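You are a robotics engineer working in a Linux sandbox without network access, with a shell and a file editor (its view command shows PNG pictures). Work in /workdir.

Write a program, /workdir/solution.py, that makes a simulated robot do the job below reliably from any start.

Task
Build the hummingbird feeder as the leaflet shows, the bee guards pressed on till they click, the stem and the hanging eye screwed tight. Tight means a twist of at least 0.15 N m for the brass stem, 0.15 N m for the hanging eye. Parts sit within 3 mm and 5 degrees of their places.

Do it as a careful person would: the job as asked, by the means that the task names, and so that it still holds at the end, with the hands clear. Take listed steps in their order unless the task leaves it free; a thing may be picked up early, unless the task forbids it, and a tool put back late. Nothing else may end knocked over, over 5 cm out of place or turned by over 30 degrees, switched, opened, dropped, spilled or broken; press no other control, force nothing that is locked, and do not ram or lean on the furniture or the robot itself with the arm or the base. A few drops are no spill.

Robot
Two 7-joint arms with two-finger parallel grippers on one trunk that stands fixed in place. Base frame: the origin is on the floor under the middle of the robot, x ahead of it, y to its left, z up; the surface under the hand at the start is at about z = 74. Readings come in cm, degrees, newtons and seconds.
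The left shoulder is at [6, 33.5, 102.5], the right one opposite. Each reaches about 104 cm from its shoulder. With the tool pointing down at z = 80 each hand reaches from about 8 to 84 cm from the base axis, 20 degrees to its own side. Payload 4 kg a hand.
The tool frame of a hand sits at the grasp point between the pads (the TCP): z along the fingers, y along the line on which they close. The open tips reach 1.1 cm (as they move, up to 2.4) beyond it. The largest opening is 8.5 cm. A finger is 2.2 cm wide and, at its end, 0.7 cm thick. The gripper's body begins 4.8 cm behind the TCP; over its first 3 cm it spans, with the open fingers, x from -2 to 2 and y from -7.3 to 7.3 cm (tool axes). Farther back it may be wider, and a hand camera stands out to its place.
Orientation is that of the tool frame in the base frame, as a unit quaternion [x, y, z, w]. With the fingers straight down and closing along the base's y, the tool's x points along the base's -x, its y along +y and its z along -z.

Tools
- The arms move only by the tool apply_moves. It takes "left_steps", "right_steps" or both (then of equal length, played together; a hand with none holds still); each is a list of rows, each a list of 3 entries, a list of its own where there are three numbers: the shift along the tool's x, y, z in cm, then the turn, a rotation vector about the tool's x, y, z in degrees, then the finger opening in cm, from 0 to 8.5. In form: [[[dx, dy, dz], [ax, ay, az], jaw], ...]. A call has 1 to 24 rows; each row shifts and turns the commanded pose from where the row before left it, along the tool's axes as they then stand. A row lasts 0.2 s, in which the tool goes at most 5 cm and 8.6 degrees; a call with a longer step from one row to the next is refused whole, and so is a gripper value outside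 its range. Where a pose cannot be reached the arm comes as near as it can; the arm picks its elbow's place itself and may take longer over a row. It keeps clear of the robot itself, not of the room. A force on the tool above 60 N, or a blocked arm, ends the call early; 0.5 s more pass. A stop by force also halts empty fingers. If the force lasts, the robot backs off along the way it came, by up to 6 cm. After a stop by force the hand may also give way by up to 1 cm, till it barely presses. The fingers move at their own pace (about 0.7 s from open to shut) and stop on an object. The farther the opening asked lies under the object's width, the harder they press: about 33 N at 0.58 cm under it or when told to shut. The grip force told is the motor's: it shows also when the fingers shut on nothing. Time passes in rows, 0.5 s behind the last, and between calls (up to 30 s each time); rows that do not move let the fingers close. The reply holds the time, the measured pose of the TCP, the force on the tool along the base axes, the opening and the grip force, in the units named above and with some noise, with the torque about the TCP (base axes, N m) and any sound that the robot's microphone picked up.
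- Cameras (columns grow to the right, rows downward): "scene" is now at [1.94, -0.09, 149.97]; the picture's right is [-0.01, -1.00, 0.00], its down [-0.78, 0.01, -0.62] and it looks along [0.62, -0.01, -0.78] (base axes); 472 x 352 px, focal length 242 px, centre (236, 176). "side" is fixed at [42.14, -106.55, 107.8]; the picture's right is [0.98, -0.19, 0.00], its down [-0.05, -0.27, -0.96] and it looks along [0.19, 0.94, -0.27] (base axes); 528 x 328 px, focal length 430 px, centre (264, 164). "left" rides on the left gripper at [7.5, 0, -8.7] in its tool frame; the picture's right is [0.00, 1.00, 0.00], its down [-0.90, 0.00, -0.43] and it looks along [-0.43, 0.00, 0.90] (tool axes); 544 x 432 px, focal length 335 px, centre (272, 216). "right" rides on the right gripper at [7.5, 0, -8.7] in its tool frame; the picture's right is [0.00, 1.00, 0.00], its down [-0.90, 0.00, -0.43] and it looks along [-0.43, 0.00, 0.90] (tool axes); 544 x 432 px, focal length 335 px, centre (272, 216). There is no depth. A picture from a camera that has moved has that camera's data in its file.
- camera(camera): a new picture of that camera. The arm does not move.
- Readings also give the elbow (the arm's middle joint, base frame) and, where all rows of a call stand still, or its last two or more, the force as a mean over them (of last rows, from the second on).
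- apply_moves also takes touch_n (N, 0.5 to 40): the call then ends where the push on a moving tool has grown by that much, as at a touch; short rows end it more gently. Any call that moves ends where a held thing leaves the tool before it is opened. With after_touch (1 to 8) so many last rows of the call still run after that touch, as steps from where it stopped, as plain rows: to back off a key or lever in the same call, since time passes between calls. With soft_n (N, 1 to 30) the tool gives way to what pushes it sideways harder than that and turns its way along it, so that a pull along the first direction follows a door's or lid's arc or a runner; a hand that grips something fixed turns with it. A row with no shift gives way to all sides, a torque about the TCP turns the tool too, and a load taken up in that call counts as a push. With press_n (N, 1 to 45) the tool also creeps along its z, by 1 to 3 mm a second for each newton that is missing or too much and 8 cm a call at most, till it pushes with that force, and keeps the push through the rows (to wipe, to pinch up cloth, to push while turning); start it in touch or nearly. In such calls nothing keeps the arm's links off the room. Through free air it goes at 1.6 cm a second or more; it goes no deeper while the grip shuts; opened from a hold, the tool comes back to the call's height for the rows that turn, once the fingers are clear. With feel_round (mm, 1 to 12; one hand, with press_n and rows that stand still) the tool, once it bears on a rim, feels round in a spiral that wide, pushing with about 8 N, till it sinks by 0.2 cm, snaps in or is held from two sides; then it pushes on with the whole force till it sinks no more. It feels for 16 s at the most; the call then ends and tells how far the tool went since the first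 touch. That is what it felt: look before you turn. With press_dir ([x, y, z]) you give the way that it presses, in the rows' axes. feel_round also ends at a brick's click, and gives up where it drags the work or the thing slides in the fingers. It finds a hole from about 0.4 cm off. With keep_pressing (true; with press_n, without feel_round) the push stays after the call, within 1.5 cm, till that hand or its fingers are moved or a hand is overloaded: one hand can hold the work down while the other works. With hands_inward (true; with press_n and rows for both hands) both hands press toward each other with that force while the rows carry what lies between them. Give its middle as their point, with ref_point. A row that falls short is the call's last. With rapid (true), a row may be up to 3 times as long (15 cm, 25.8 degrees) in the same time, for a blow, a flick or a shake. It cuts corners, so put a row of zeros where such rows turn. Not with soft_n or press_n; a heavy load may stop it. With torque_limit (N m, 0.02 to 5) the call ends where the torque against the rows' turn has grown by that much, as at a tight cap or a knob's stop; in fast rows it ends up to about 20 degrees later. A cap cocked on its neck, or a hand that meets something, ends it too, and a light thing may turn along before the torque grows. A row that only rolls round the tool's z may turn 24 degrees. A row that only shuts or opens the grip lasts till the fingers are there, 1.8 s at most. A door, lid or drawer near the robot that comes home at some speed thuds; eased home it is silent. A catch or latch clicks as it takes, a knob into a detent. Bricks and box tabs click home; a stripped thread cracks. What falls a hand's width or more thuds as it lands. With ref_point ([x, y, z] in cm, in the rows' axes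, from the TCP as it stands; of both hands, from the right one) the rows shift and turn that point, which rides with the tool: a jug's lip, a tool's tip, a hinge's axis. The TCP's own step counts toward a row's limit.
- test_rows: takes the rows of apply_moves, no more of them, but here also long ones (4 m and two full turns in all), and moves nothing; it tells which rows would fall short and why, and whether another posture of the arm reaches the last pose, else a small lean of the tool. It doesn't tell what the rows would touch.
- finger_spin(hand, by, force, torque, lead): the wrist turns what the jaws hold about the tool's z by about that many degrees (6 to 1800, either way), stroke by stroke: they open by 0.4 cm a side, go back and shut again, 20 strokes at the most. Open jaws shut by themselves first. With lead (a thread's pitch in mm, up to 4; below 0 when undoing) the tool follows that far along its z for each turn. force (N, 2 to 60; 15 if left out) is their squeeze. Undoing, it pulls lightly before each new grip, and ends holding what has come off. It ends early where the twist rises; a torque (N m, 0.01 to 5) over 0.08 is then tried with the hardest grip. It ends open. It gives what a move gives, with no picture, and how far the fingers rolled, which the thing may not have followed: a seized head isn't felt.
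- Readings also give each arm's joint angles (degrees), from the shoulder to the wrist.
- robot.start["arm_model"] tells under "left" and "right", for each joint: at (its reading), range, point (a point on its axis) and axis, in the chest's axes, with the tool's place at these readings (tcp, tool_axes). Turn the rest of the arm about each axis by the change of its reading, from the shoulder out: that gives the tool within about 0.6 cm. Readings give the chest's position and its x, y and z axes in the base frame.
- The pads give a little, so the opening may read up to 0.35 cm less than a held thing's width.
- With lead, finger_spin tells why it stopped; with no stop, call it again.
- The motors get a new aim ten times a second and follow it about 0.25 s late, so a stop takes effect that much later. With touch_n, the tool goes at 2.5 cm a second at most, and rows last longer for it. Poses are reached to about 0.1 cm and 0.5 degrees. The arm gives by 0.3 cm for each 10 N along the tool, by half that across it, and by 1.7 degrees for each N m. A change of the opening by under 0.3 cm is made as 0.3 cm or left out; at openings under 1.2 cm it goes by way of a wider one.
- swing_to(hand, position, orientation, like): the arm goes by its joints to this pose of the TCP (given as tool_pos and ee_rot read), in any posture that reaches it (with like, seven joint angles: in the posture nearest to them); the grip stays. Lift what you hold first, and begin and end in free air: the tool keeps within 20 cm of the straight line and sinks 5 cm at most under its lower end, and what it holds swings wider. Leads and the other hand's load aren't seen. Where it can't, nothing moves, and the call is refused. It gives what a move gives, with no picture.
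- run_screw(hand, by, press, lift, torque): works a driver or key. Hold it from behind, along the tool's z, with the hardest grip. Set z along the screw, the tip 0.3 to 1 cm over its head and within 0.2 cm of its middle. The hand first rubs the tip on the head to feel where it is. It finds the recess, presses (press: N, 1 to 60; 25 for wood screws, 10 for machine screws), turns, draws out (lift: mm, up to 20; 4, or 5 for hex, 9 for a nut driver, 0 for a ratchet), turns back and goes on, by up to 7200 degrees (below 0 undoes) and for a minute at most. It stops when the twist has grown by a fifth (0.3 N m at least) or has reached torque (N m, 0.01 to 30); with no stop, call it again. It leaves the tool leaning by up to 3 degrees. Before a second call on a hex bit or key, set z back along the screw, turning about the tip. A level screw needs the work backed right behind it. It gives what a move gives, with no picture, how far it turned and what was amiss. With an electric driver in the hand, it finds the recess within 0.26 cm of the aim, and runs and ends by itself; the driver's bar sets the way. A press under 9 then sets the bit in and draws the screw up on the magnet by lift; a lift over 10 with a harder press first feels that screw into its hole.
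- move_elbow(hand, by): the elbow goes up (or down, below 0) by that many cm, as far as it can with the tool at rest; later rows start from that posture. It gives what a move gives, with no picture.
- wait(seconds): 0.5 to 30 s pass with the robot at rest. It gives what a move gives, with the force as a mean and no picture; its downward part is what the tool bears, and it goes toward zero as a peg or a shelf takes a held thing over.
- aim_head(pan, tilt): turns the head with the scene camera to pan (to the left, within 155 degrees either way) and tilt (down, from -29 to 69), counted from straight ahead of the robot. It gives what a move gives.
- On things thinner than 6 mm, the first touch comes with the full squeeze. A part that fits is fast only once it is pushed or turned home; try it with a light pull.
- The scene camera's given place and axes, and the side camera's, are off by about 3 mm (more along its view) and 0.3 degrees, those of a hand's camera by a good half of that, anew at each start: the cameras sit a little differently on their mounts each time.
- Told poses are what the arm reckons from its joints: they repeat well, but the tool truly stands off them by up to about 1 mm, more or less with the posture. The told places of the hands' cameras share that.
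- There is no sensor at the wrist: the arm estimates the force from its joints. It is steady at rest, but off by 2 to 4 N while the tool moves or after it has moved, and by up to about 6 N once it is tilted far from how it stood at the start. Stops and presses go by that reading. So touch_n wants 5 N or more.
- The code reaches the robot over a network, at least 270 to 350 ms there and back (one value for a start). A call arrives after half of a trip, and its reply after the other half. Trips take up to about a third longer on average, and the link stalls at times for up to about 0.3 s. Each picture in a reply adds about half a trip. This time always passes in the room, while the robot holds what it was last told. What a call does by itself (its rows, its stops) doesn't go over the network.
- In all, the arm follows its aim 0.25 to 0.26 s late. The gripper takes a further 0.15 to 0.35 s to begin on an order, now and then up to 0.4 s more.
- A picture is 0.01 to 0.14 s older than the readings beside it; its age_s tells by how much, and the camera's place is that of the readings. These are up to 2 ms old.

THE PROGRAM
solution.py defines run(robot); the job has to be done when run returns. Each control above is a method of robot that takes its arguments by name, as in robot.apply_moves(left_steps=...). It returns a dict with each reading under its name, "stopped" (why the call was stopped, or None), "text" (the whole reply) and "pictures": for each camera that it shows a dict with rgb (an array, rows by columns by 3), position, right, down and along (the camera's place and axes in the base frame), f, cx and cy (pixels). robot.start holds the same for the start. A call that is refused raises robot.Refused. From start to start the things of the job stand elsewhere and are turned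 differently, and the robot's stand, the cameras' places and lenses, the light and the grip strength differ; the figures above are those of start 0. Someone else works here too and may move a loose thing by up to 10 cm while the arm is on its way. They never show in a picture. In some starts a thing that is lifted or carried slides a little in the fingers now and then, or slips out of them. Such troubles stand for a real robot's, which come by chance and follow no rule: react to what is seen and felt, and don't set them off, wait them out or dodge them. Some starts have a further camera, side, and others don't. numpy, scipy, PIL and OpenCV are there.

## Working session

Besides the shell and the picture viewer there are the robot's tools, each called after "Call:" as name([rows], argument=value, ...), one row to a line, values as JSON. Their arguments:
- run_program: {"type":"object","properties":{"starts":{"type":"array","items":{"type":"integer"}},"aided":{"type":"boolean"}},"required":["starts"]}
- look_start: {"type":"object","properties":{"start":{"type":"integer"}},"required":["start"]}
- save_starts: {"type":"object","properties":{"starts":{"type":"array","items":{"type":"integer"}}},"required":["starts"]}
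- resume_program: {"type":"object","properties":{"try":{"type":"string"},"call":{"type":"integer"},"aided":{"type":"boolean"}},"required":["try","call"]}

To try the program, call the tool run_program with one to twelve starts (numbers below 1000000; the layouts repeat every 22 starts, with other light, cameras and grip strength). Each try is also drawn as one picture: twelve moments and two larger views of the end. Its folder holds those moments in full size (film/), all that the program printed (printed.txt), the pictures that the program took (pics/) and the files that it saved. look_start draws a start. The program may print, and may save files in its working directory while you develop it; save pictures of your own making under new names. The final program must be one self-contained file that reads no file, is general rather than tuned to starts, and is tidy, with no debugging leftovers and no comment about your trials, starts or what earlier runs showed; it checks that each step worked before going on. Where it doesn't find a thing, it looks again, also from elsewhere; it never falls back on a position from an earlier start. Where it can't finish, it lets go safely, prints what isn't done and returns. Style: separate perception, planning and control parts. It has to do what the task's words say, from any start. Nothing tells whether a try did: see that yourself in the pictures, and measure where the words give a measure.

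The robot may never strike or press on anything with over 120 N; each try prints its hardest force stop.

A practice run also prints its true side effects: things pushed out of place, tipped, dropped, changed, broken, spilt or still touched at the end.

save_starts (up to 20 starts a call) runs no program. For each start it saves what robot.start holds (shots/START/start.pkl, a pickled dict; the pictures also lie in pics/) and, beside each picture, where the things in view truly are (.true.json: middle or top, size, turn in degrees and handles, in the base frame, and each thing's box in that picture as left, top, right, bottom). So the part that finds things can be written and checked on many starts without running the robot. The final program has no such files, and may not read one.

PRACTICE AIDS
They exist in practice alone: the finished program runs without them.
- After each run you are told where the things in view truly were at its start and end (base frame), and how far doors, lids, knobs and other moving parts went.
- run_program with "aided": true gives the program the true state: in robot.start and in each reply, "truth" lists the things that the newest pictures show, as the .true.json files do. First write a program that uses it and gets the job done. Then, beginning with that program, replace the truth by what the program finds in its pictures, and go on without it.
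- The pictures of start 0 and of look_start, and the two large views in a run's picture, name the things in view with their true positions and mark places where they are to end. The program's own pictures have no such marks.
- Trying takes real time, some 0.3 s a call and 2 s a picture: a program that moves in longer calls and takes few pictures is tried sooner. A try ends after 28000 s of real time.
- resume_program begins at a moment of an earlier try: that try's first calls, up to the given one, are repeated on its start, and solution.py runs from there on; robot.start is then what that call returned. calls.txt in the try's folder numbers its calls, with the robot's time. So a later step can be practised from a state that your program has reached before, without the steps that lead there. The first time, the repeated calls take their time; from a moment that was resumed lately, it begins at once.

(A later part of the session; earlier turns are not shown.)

View /workdir/tmp/m.png

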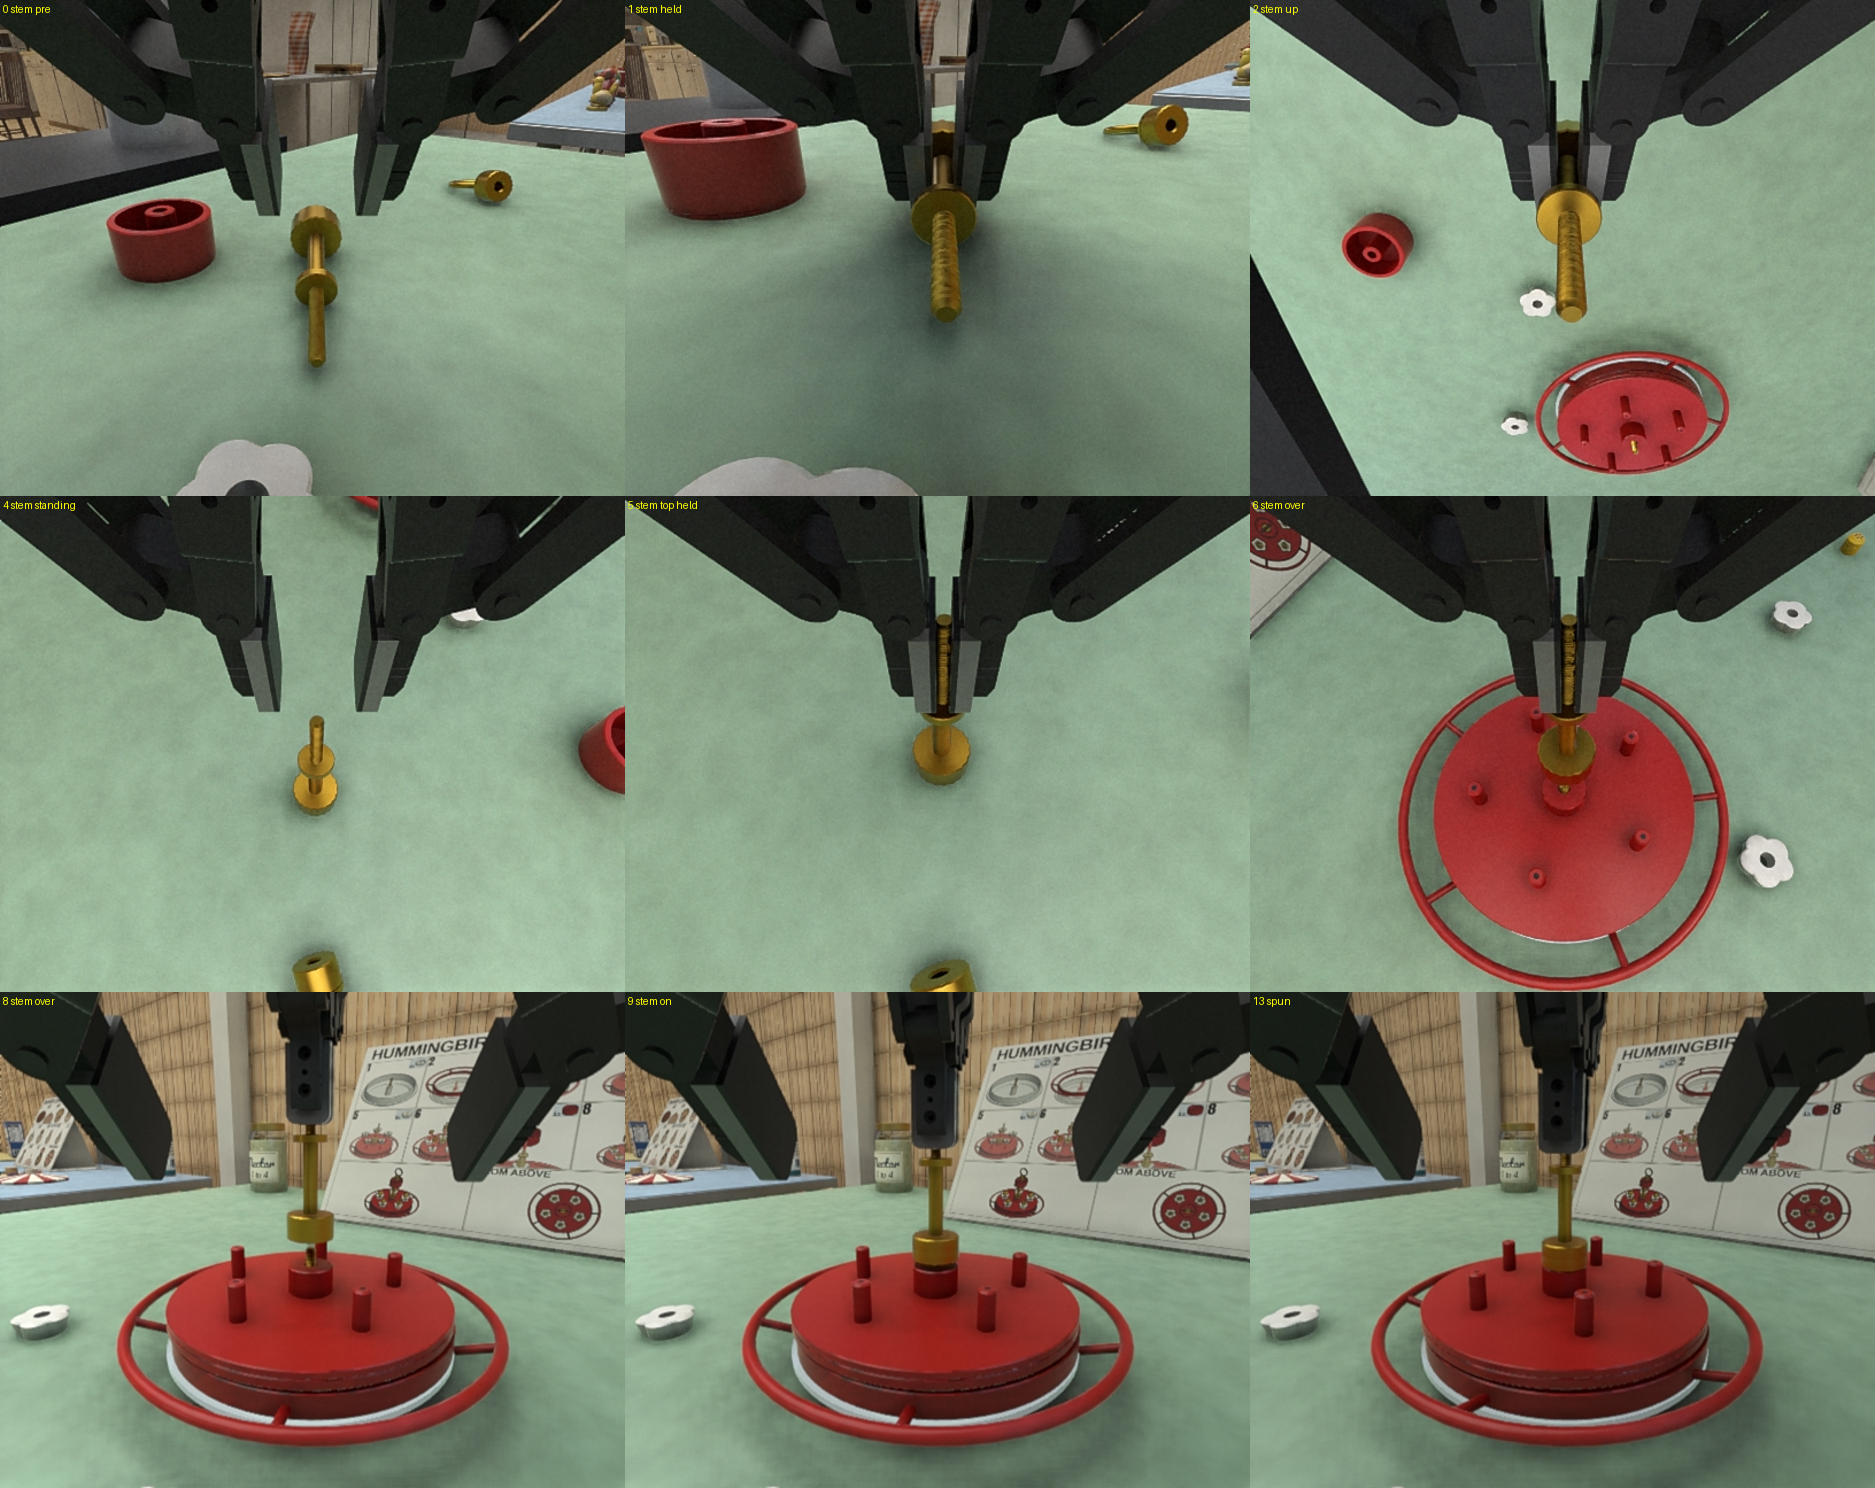

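```bash
cd /workdir; ls; ls runs; ls tmp; cat tmp/devlib.py; cat tmp/kin.py
```

```text
pics
runs
shots
solution.py
start0
tmp
003_start0
004_start0
005_start0
006_start0
007_start0
devlib.py
k.py
kin.py
m.png
m2.png
m3.png
mont.py
r1.py
r2.py
rect.py
scenes0.png
scenes1.png
showshots.py
sum.py
import numpy as np, pickle, time, json
from scipy.spatial.transform import Rotation as Rot
np.set_printoptions(suppress=True,precision=2,linewidth=200)
D=Rot.from_quat([0,1,0,0])
def RZ(a): return Rot.from_euler('z',a,degrees=True)
def RY(a): return Rot.from_euler('y',a,degrees=True)
def down(yaw,lean=0): return RZ(yaw)*RY(-lean)*D
A=lambda *v: np.array(v,float)
class Dev:
    def __init__(s, robot):
        s.robot=robot; s.state=dict(robot.start); s.n=0; s.shots=[]; s.cmd={}; s.jaw={}
        for h in('left','right'):
            s.sync(h); s.jaw[h]=0 if s.state[h+'_grip_force']>5 else min(8.5,s.state[h+'_width'])
    def sync(s,h): s.cmd[h]=s.pose(h)
    def pose(s,h):
        return np.array(s.state[h+'_tool_pos'],float), Rot.from_quat(s.state[h+'_ee_rot'])
    def call(s,name,**k):
        r=getattr(s.robot,name)(**k); s.n+=1
        s.state.update(r)
        return r
    def extra(s,r):
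        return ' | '.join(l for l in r['text'].split('\n') if not l.startswith(('left_','right_','chest','head pan','time')) and 'joints allow' not in l)
    def rep(s,h,r,tag):
        p,R=s.pose(h); c,C=s.cmd[h]
        print(s.n,r['time'],tag,h[0],p,'err',p-c,np.degrees((C.inv()*R).as_rotvec()).round(1),'F',r[h+'_wrist_force'],r[h+'_moment'],'w',r[h+'_width'],r[h+'_grip_force'],'q',np.round(r[h+'_joint angles']).astype(int),s.extra(r))
    def goto(s,h,p=None,R=None,jaw=None,step=4,turn=8,tag='goto',still=0,long=False,**k):
        p0,R0=s.cmd[h]
        p=p0 if p is None else np.array(p,float); R=R0 if R is None else R
        if jaw is not None: s.jaw[h]=jaw
        rv=(R0.inv()*R).as_rotvec()
        if long: rv=rv*(1-2*np.pi/np.linalg.norm(rv))
        n=int(max(1,np.ceil(np.linalg.norm(p-p0)/step), np.ceil(np.degrees(np.linalg.norm(rv))/turn)))
        rows=[]
        for i in range(n):
            Ri=R0*Rot.from_rotvec(rv*i/n)
            rows.append([Ri.inv().apply((p-p0)/n).tolist(), np.degrees(rv/n).tolist(), s.jaw[h]])
        rows+=[[[0,0,0],[0,0,0],s.jaw[h]]]*still
        for i in range(0,len(rows),24):
            r=s.call('apply_moves',**{h+'_steps':rows[i:i+24]},**k)
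            if r['stopped']: break
        s.cmd[h]=(p,R)
        s.rep(h,r,tag)
        m,M=s.pose(h)
        if r['stopped'] or 'press_n' in k or 'soft_n' in k or np.linalg.norm(m-p)>0.6:
            if r['stopped'] and np.linalg.norm(p-p0)>0.01 and 'press_n' not in k and np.linalg.norm(rv)<0.01:
                u=(p-p0)/np.linalg.norm(p-p0); s.cmd[h]=(p0+u*((m-p0)@u),R)
            else: s.sync(h)
        return r
    def by(s,h,d,**k): return s.goto(h,s.cmd[h][0]+np.array(d,float),**k)
    def grip(s,h,j): return s.goto(h,jaw=j,tag='grip')
    def rows(s,h,rows,tag='rows',**k):
        r=s.call('apply_moves',**{h+'_steps':rows},**k); s.rep(h,r,tag); s.sync(h); return r
    def tool(s,h,name,**k):
        r=s.call(name,hand=h,**k); s.rep(h,r,name); s.sync(h); return r
    def shot(s,c,tag):
        r=s.call('camera',camera=c)
        p=r['pictures'][c]
        s.shots.append(dict(tag=tag,cam=c,pic=p,truth=r.get('truth'),state={k:v for k,v in s.state.items() if k not in('pictures','truth')}))
        print(s.n,'shot',len(s.shots)-1,tag)
        return r
    def truth(s,*names):
        out=[t for t in s.state['truth'] if any(n in t['name'] for n in names)]
        print('    truth',[(t['name'],t['centre'],t['yaw'],t['tilt']) for t in out]); return out
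    def save(s): pickle.dump(s.shots,open('shots.pkl','wb'))
    def look(s,h,target,dist,az,el,tag):
        R=down(az,64.5-el)
        al=R.apply([-0.43,0,0.903])
        s.goto(h,np.array(target)-al*dist-R.apply([7.46,0,-8.77]),R)
        return s.shot(h,tag)
    def up(s,h,z=92,**k):
        p=s.cmd[h][0].copy(); p[2]=z; return s.goto(h,p,**k)
def run(robot):
    d=Dev(robot)
    try: main(d)
    finally: d.save()
LIM=np.array([[-175,175],[-126,126],[-175,175],[2,145],[-175,175],[-117,117],[-175,175]],float)
SGN={'left':np.array([-1,1,1,1,1,1,1.]),'right':np.array([1,1,-1,1,-1,1,-1.])}
SH={'left':A(6,33.3,102.48),'right':A(6,-33.3,102.48)}
def zyz(M):
    return np.degrees(np.stack([np.arctan2(M[...,1,2],M[...,0,2]),np.arccos(np.clip(M[...,2,2],-1,1)),np.arctan2(M[...,2,1],-M[...,2,0])],-1))
def postures(h,p,R,sw=np.arange(-90,91,5.),flip=False):
    M=R.as_matrix(); W=p-30.95*M[:,2]; v=W-SH[h]; L=np.linalg.norm(v); v/=L
    a,b=42.08,31.43
    if L>=a+b: return None
    al=(a*a-b*b+L*L)/(2*L); r=np.sqrt(a*a-al*al)
    up=A(0,0,1)-v*v[2]; up/=np.linalg.norm(up); out=np.cross(up,v)*(1 if h=='left' else -1)
    t=np.radians(sw)[:,None]
    u=(al*v+r*(np.cos(t)*up+np.sin(t)*out))/a; f=(L*v-a*u)/b
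    y=np.cross(u,f); y/=np.linalg.norm(y,axis=1,keepdims=True)
    F3=np.stack([np.cross(y,u),y,u],-1); F4=np.stack([np.cross(y,f),y,f],-1)
    w=zyz(np.swapaxes(F4,1,2)@(M*[-1,-1,1]))
    if flip: w=w*[1,-1,1]+[180,0,180]
    q=np.hstack([zyz(F3),np.degrees(np.arccos((u*f).sum(1)))[:,None],w])*SGN[h]
    return (q+180)%360-180
def best(h,poses,pref=30):
    sw=np.arange(-30,91,5.); out=[]
    for flip in(False,True):
        Q=[postures(h,p,R,sw,flip) for p,R in poses]
        if any(q is None for q in Q): return None
        Q=np.array(Q); m=np.minimum(Q-LIM[:,0],LIM[:,1]-Q).min(2); m=np.minimum(m,abs(Q[...,5])).min(0)
        sc=np.minimum(m,25)-0.15*abs(sw-pref)-(5 if flip else 0); i=sc.argmax(); out.append((sc[i],m[i],sw[i],Q[0,i]))
    return max(out,key=lambda o:o[0])
def swing(d,h,p,R,then=()):
    b=best(h,[(np.array(p,float),R)]+list(then)); print('   best',b)
    r=d.call('swing_to',hand=h,position=[float(x) for x in p],orientation=R.as_quat().tolist(),like=b[3].tolist())
    d.cmd[h]=(np.array(p,float),R); d.rep(h,r,'swing'); return r
```

```bash
cd /workdir; cat solution.py | sed -n '/^def main/,$p'; cat runs/007_start0/calls.txt | cut -c1-220; cat tmp/showshots.py; cat tmp/rect.py
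```

```text
def main(d):
    h='left'; C=A(57.1,-4.9,0)
    d.truth('stem')
    a=np.radians(-52); u=A(np.cos(a),np.sin(a),0); t=np.radians(5); ax=u*np.cos(t)-A(0,0,np.sin(t))
    g=A(42.9,18.3,74.95)-1.7*ax
    R=down(128,38)
    d.up(h,96,jaw=2.5)
    swing(d,h,g+[0,0,20]-R.apply([0,0,8]),R,[(g-R.apply([0,0,1.8]),R)])
    d.goto(h,g-R.apply([0,0,8])); d.shot(h,'stem pre')
    d.goto(h,g-R.apply([0,0,1.85]),step=0.5,touch_n=6); d.grip(h,0); d.shot(h,'stem held'); d.truth('stem')
    d.up(h,92,step=1.5); d.truth('stem')
    R2=down(90,38-95); Rr=R2*R.inv(); ax2=Rr.apply(ax); print(ax2)
    foot=Rr.apply(g-3.0*ax-(g-R.apply([0,0,1.85])))
    P=A(50,28,74)
    swing(d,h,P-foot+[0,0,14],R2,[(P-foot,R2)]); d.shot(h,'stem up'); d.shot('scene','stem up'); d.truth('stem')
    d.goto(h,P-foot+[0,0,1]); d.truth('stem'); d.by(h,[0,0,-1.5],step=0.15,touch_n=5); d.truth('stem'); d.grip(h,3.5); d.truth('stem')
    d.by(h,R2.apply([0,0,-6])); d.up(h,95); t=d.truth('stem')[0]; S=np.array(t['centre']); S[2]=0
    swing(d,h,S+[0,0,96],down(-60),[(S+[0,0,82],down(-60))]); d.goto(h,S+[0,0,88],jaw=2.5); d.shot(h,'stem standing')
    d.up(h,82.6,step=1); d.grip(h,0); d.shot(h,'stem top held'); d.truth('stem'); d.up(h,92,step=1.5); d.truth('stem')
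    d.goto(h,C+[0,0,92]); d.shot(h,'stem over')
    d.look('right',C+[0,0,81],22,40,15,'stem over'); t=d.truth('stem','dish')
    d.up(h,89.6,step=0.5); t=d.truth('stem','dish')
    e=np.array(t[0]['centre'])-t[1]['centre']; e[2]=0
    d.by(h,e); d.truth('stem','dish'); d.shot('right','stem over')
    d.by(h,[0,0,-1.8],step=0.08,touch_n=5); d.truth('stem','dish'); d.shot('right','stem on')
    for k in range(3):
        d.rows(h,[[[0,0,0],[0,0,10],0]]*6,press_n=5); d.truth('stem','dish')
    d.shot('right','stem turned')
    for k in range(3):
        d.tool(h,'finger_spin',by=720,force=15,lead=0.8); d.truth('stem','dish'); d.shot('right','spun')
1 2.9 s apply_moves
2 4.5 s apply_moves
3 6.2 s apply_moves
4 7.3 s apply_moves
5 9.7 s apply_moves
6 11.8 s apply_moves
7 14.0 s apply_moves
8 16.1 s apply_moves
9 17.9 s apply_moves
10 18.2 s camera
11 21.3 s apply_moves
12 23.3 s apply_moves
13 23.6 s camera
14 25.6 s apply_moves
15 27.0 s apply_moves
16 27.3 s camera
17 29.5 s apply_moves
18 29.8 s camera
19 33.8 s apply_moves
20 34.2 s camera
21 36.1 s apply_moves
22 36.5 s camera
23 36.9 s camera
24 38.1 s apply_moves
25 40.1 s apply_moves
26 41.9 s apply_moves
27 43.8 s apply_moves
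28 45.6 s apply_moves
29 47.4 s apply_moves
30 49.3 s apply_moves
31 49.7 s camera
32 51.6 s apply_moves
33 53.2 s apply_moves
34 55.6 s apply_moves
35 55.9 s camera
36 58.3 s apply_moves
37 59.7 s apply_moves
38 60.1 s camera
39 62.4 s apply_moves
40 64.5 s apply_moves
41 64.9 s camera
42 67.1 s apply_moves
43 69.8 s apply_moves
44 72.4 s apply_moves
45 72.7 s camera
46 73.8 s apply_moves
47 76.0 s apply_moves
48 78.2 s apply_moves
49 80.5 s apply_moves
50 82.7 s apply_moves
51 84.9 s apply_moves
52 86.5 s apply_moves
53 86.8 s camera
54 87.3 s camera
55 89.0 s apply_moves
56 90.9 s apply_moves
57 91.2 s camera
58 91.6 s camera
59 93.9 s apply_moves
60 95.7 s apply_moves
61 103.0 s swing_to
62 104.8 s apply_moves
63 105.2 s camera
64 108.8 s apply_moves
65 110.2 s apply_moves
66 110.5 s camera
67 113.7 s apply_moves
68 121.8 s swing_to
69 122.1 s camera
70 122.7 s camera
71 124.5 s apply_moves
72 127.2 s apply_moves
73 128.8 s apply_moves
74 130.1 s apply_moves
75 131.9 s apply_moves
76 145.9 s swing_to
77 147.2 s apply_moves
78 147.5 s camera
79 149.7 s apply_moves
80 151.1 s apply_moves
81 151.4 s camera
82 153.8 s apply_moves
83 156.4 s apply_moves
84 156.8 s camera
85 160.8 s apply_moves
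86 161.1 s camera
87 163.2 s apply_moves
88 164.2 s apply_moves
89 164.6 s camera
90 169.6 s apply_moves
91 169.9 s camera
92 172.4 s apply_moves
93 174.9 s apply_moves
94 177.2 s apply_moves
95 177.6 s camera
96 235.6 s finger_spin
97 235.9 s camera
98 294.3 s finger_spin
99 294.6 s camera
100 353.2 s finger_spin
101 353.5 s camera
import sys,pickle
from PIL import Image, ImageDraw
import argparse
a=argparse.ArgumentParser(); a.add_argument('pkl'); a.add_argument('idx',nargs='*',type=int); a.add_argument('-o',default='tmp/m.png'); a.add_argument('-c',type=int,default=2); a.add_argument('-s',type=float,default=1); a.add_argument('-r',action='store_true'); a.add_argument('--crop',type=int,nargs=4)
x=a.parse_args()
S=pickle.load(open(x.pkl,'rb'))
ims=[]
for i in (x.idx or range(len(S))):
    im=Image.fromarray(S[i]['pic']['rgb'])
    if x.crop: im=im.crop(x.crop)
    if x.r: im=im.rotate(180)
    im=im.resize((int(im.width*x.s),int(im.height*x.s)),Image.BICUBIC)
    ImageDraw.Draw(im).text((3,3),f"{i} {S[i]['tag']}",fill=(255,255,0))
    ims.append(im)
w=max(i.width for i in ims);h=max(i.height for i in ims); cols=x.c
W=Image.new('RGB',(w*cols,h*((len(ims)+cols-1)//cols)))
for k,i in enumerate(ims): W.paste(i,((k%cols)*w,(k//cols)*h))
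W.save(x.o)
import numpy as np, cv2, pickle
def proj(p,X):
    X=np.asarray(X,float)-np.array(p['position']); z=X@p['along']
    return np.stack([p['cx']+p['f']*(X@p['right'])/z, p['cy']+p['f']*(X@p['down'])/z],-1)
def rect(p,o,u,v,ur,vr,ppc,grid=0.5):
    a=np.arange(ur[0],ur[1],1/ppc); b=np.arange(vr[1],vr[0],-1/ppc)
    A,B=np.meshgrid(a,b)
    X=np.array(o)+A[...,None]*np.array(u)+B[...,None]*np.array(v)
    q=proj(p,X).astype(np.float32)-0.5
    im=cv2.remap(np.ascontiguousarray(p['rgb']),q[...,0],q[...,1],cv2.INTER_CUBIC)[...,::-1].copy()
    ov=im.copy()
    for g in np.arange(np.ceil(ur[0]/grid)*grid,ur[1],grid):
        x=int(round((g-ur[0])*ppc)); cv2.line(ov,(x,0),(x,im.shape[0]),(255,0,0),1)
        if abs(g-round(g))<1e-6: cv2.putText(im,f'{g:g}',(x+2,12),0,0.4,(0,0,0),1)
    for g in np.arange(np.ceil(vr[0]/grid)*grid,vr[1],grid):
        y=int(round((vr[1]-g)*ppc)); cv2.line(ov,(0,y),(im.shape[1],y),(255,0,0),1)
        if abs(g-round(g))<1e-6: cv2.putText(im,f'{g:g}',(2,y-2),0,0.4,(0,0,0),1)
    return cv2.addWeighted(im,0.75,ov,0.25,0)
def side(p,c,ur,vr,ppc):
    d=np.array([c[0],c[1],0])-np.array([*p['position'][:2],0]); d/=np.linalg.norm(d)
    return rect(p,[c[0],c[1],74],np.cross(d,[0,0,1]),[0,0,1],ur,vr,ppc)
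def stack(ims,out):
    w=max(i.shape[1] for i in ims)
    cv2.imwrite(out,np.vstack([np.pad(i,((0,4),(0,w-i.shape[1]),(0,0))) for i in ims]))
```

View /workdir/start0/pics/000_scene.png

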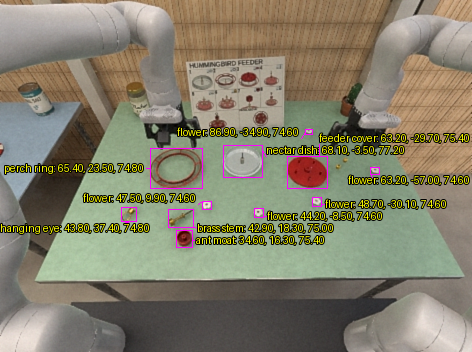

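```bash
cd /workdir; python3 - <<E
import pickle
for r in ['004','005','006','007']:
    S=pickle.load(open(f'runs/{r}_start0/shots.pkl','rb'))
    print(r,[(i,s['tag'],s['cam']) for i,s in enumerate(S)])
import json
T=json.load(open('shots/0/pics/000_scene.true.json'))
print(type(T))
for t in (T if isinstance(T,list) else T['things']): print(t)
E
tail -n 22 runs/007_start0/printed.txt | cut -c1-330
```

```text
004 [(0, 'cover top', 'right'), (1, 'cover 45', 'right'), (2, 'cover side', 'right'), (3, 'flower top', 'right'), (4, 'flower 50', 'right'), (5, 'flower side', 'right'), (6, 'guard top', 'right'), (7, 'guard 50', 'right'), (8, 'guard side', 'right'), (9, 'dish top', 'right'), (10, 'dish 45', 'right'), (11, 'dish side', 'right'), (12, 'dish side2', 'right'), (13, 'ring top', 'left'), (14, 'ring 45', 'left'), (15, 'ring side', 'left'), (16, 'ring close', 'left'), (17, 'stem top', 'left'), (18, 'stem end', 'left'), (19, 'stem side', 'left'), (20, 'stem nutend', 'left'), (21, 'moat top', 'left'), (22, 'moat 55', 'left'), (23, 'moat side', 'left'), (24, 'eye top', 'left'), (25, 'eye a', 'left'), (26, 'eye b', 'left')]
005 [(0, 'gripper side', 'left'), (1, 'gripper 8.5', 'left'), (2, 'own 8.5', 'right'), (3, 'gripper 6', 'left'), (4, 'own 6', 'right'), (5, 'gripper 4', 'left'), (6, 'own 4', 'right'), (7, 'gripper 3', 'left'), (8, 'own 3', 'right'), (9, 'gripper 2', 'left'), (10, 'own 2', 'right'), (11, 'gripper 1.2', 'left'), (12, 'own 1.2', 'right'), (13, 'gripper 0', 'left'), (14, 'own 0', 'right'), (15, 'gripper side shut', 'left'), (16, 'post', 'right'), (17, 'moved', 'scene')]
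006 [(0, 'dish', 'right'), (1, 'ring pre', 'left'), (2, 'ring held', 'left'), (3, 'ring lifted', 'left'), (4, 'ring over', 'right'), (5, 'ring over', 'right'), (6, 'ring over', 'left'), (7, 'ring down', 'right'), (8, 'ring done', 'right'), (9, 'cover pre', 'right'), (10, 'cover held', 'right'), (11, 'cover over', 'left'), (12, 'cover down', 'left'), (13, 'cover down', 'right'), (14, 'cover done', 'right'), (15, 'cover done', 'left'), (16, 'stem pre', 'left'), (17, 'stem held', 'left'), (18, 'stem up', 'left'), (19, 'stem up', 'scene')]
007 [(0, 'stem pre', 'left'), (1, 'stem held', 'left'), (2, 'stem up', 'left'), (3, 'stem up', 'scene'), (4, 'stem standing', 'left'), (5, 'stem top held', 'left'), (6, 'stem over', 'left'), (7, 'stem over', 'right'), (8, 'stem over', 'right'), (9, 'stem on', 'right'), (10, 'stem turned', 'right'), (11, 'spun', 'right'), (12, 'spun', 'right'), (13, 'spun', 'right')]
<class 'dict'>
{'name': 'nectar dish', 'centre': [68.1, -3.5, 77.2], 'size': [16.2, 16.2, 6.4], 'yaw': 57.0, 'tilt': 0, 'foot_top_z': [74.0, 80.4], 'box': [223, 145, 262, 177]}
{'name': 'perch ring', 'centre': [65.4, 23.5, 74.8], 'size': [21.2, 21.2, 1.7], 'yaw': -76.0, 'tilt': 0, 'foot_top_z': [74.0, 75.7], 'box': [150, 148, 202, 188]}
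{'name': 'feeder cover', 'centre': [63.2, -29.7, 75.4], 'size': [15.9, 15.9, 2.9], 'yaw': -166.0, 'tilt': 0, 'foot_top_z': [74.0, 76.9], 'box': [287, 156, 327, 188]}
{'name': 'flower', 'centre': [47.5, 9.9, 74.6], 'size': [3.0, 2.9, 1.2], 'yaw': 104.0, 'tilt': 0, 'foot_top_z': [74.0, 75.2], 'box': [202, 201, 211, 209]}
{'name': 'flower', 'centre': [86.9, -34.9, 74.6], 'size': [3.0, 2.9, 1.2], 'yaw': 130.0, 'tilt': 0, 'foot_top_z': [74.0, 75.2], 'box': [305, 129, 312, 134]}
{'name': 'flower', 'centre': [63.2, -57.0, 74.6], 'size': [3.0, 2.9, 1.2], 'yaw': 154.0, 'tilt': 0, 'foot_top_z': [74.0, 75.2], 'box': [370, 167, 379, 174]}
{'name': 'flower', 'centre': [44.2, -8.5, 74.6], 'size': [3.0, 2.9, 1.2], 'yaw': 125.0, 'tilt': 0, 'foot_top_z': [74.0, 75.2], 'box': [254, 208, 263, 217]}
{'name': 'flower', 'centre': [48.7, -30.1, 74.6], 'size': [3.0, 2.9, 1.2], 'yaw': -152.0, 'tilt': 0, 'foot_top_z': [74.0, 75.2], 'box': [312, 197, 321, 206]}
{'name': 'ant moat', 'centre': [34.6, 16.3, 75.4], 'size': [4.9, 4.9, 2.8], 'yaw': 140.0, 'tilt': 0, 'foot_top_z': [74.0, 76.8], 'box': [176, 230, 192, 247]}
{'name': 'bee guard', 'centre': [73.7, -46.7, 74.8], 'size': [1.6, 1.6, 1.6], 'yaw': 88.0, 'tilt': 0, 'foot_top_z': [74.0, 75.6]}
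{'name': 'bee guard', 'centre': [46.8, -52.6, 74.8], 'size': [1.6, 1.6, 1.6], 'yaw': 72.0, 'tilt': 0, 'foot_top_z': [74.0, 75.6]}
{'name': 'bee guard', 'centre': [68.8, -46.7, 74.8], 'size': [1.6, 1.6, 1.6], 'yaw': 77.0, 'tilt': 0, 'foot_top_z': [74.0, 75.6]}
{'name': 'bee guard', 'centre': [65.1, -42.8, 74.8], 'size': [1.6, 1.6, 1.6], 'yaw': -21.0, 'tilt': 0, 'foot_top_z': [74.0, 75.6]}
{'name': 'bee guard', 'centre': [46.0, -42.7, 74.8], 'size': [1.6, 1.6, 1.6], 'yaw': 141.0, 'tilt': 0, 'foot_top_z': [74.0, 75.6]}
{'name': 'brass stem', 'centre': [42.9, 18.3, 75.0], 'size': [2.6, 2.6, 9.4], 'yaw': -52.0, 'tilt': 95, 'foot_top_z': [73.2, 76.7], 'box': [168, 209, 193, 227]}
{'name': 'hanging eye', 'centre': [43.8, 37.4, 74.8], 'size': [3.9, 2.2, 5.3], 'yaw': -132.0, 'tilt': 103, 'foot_top_z': [73.1, 76.5], 'box': [121, 207, 136, 221]}
29 164.2 goto l [57.13 -4.89 89.52] err [ 0.03  0.01 -0.08] [ 0.2 -0.1 -0.2] F [-1.0, -0.5, -0.7] [-0.06, -0.24, 0.03] w 0.56 31.0 q [  28   54  -23   52   18   77 -166] 
    truth [('nectar dish', [57.1, -4.9, 77.2], 57.0, 0), ('brass stem', [57.1, -4.9, 85.7], 90.0, 0)]
30 shot 8 stem over
31 169.6 goto l [57.12 -4.92 88.31] err [ 0.02 -0.02  0.51] [ 0.1 -0.2 -0.2] F [-0.1, 0.3, 1.2] [-0.14, -0.07, 0.1] w 0.56 30.8 q [  28   55  -22   53   18   75 -166] stopped in row 20 (left hand): the force on the tool changed by as much as was asked; the commanded pose now lies on the row's line, as far along as the tool got
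    truth [('nectar dish', [57.1, -4.9, 77.2], 57.0, 0), ('brass stem', [57.1, -4.9, 84.5], 90.0, 0)]
32 shot 9 stem on
33 172.4 rows l [57.13 -4.93 88.3 ] err [ 0.03 -0.03 -0.01] [ 0.1 -0.2 60.2] F [-0.5, 1.2, 5.7] [-0.13, 0.13, 0.05] w 0.56 30.2 q [  24   56  -32   52   27   77 -110] 
    truth [('nectar dish', [57.1, -4.9, 77.2], 57.0, 0), ('brass stem', [57.1, -4.9, 84.5], 30.0, 0)]
34 174.9 rows l [57.14 -4.94 88.28] err [ 0.01 -0.01 -0.02] [ 0.2  0.  60.1] F [-0.1, 1.9, 3.1] [-0.37, 0.11, 0.21] w 0.56 30.5 q [ 22  59 -41  52  35  79 -54] 
    truth [('nectar dish', [57.1, -4.9, 77.2], 57.0, 0), ('brass stem', [57.1, -4.9, 84.5], -30.0, 0)]
35 177.2 rows l [57.13 -4.94 88.26] err [-0.01  0.   -0.02] [ 0.2  0.2 59.9] F [-0.4, 0.7, 4.6] [-0.21, 0.14, 0.11] w 0.56 31.4 q [ 20  61 -50  52  42  82   3] 
    truth [('nectar dish', [57.1, -4.9, 77.2], 56.0, 0), ('brass stem', [57.1, -4.9, 84.4], -90.0, 0)]
36 shot 10 stem turned
37 235.6 finger_spin l [57.17 -4.92 88.12] err [ 0.04  0.02 -0.14] [-0.1 -0.4  0.9] F [0.3, -1.0, -0.1] [0.08, 0.1, -0.08] w 1.29 0.1 q [ 30  54 -17  52  15  75  17] fingers rolled: 720.0 | strokes: 6
    truth [('nectar dish', [57.2, -4.9, 77.2], -5.0, 0), ('brass stem', [57.2, -4.9, 84.3], -87.0, 0)]
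38 shot 11 spun
39 294.3 finger_spin l [57.15 -4.95 88.05] err [-0.02 -0.03 -0.07] [ 0.1 -0.3  0.3] F [-0.5, 0.8, -0.4] [-0.07, -0.08, 0.04] w 1.29 0.0 q [ 33  54 -10  52   9  75  20] fingers rolled: 720.0 | strokes: 6
    truth [('nectar dish', [57.2, -5.0, 77.2], -108.0, 0), ('brass stem', [57.2, -5.0, 84.1], -71.0, 0)]
40 shot 12 spun
41 353.2 finger_spin l [57.29 -5.07 88.11] err [ 0.14 -0.12  0.06] [ 0.1 -0.5 -0.3] F [-0.4, -0.4, -0.4] [-0.06, -0.04, 0.04] w 1.29 0.1 q [34 54 -8 51  7 76 21] fingers rolled: 720.0 | strokes: 6
    truth [('nectar dish', [57.3, -5.1, 77.2], 38.0, 0), ('brass stem', [57.3, -5.1, 84.1], 75.0, 0)]
42 shot 13 spun
```

```bash
cd /workdir; python3 tmp/showshots.py runs/004_start0/shots.pkl 0 1 3 4 6 7 -r -c 3 -o tmp/m.png; python3 tmp/showshots.py runs/004_start0/shots.pkl 17 19 21 22 24 25 -r -c 3 -o tmp/m2.png
```

```text
(no output)
```

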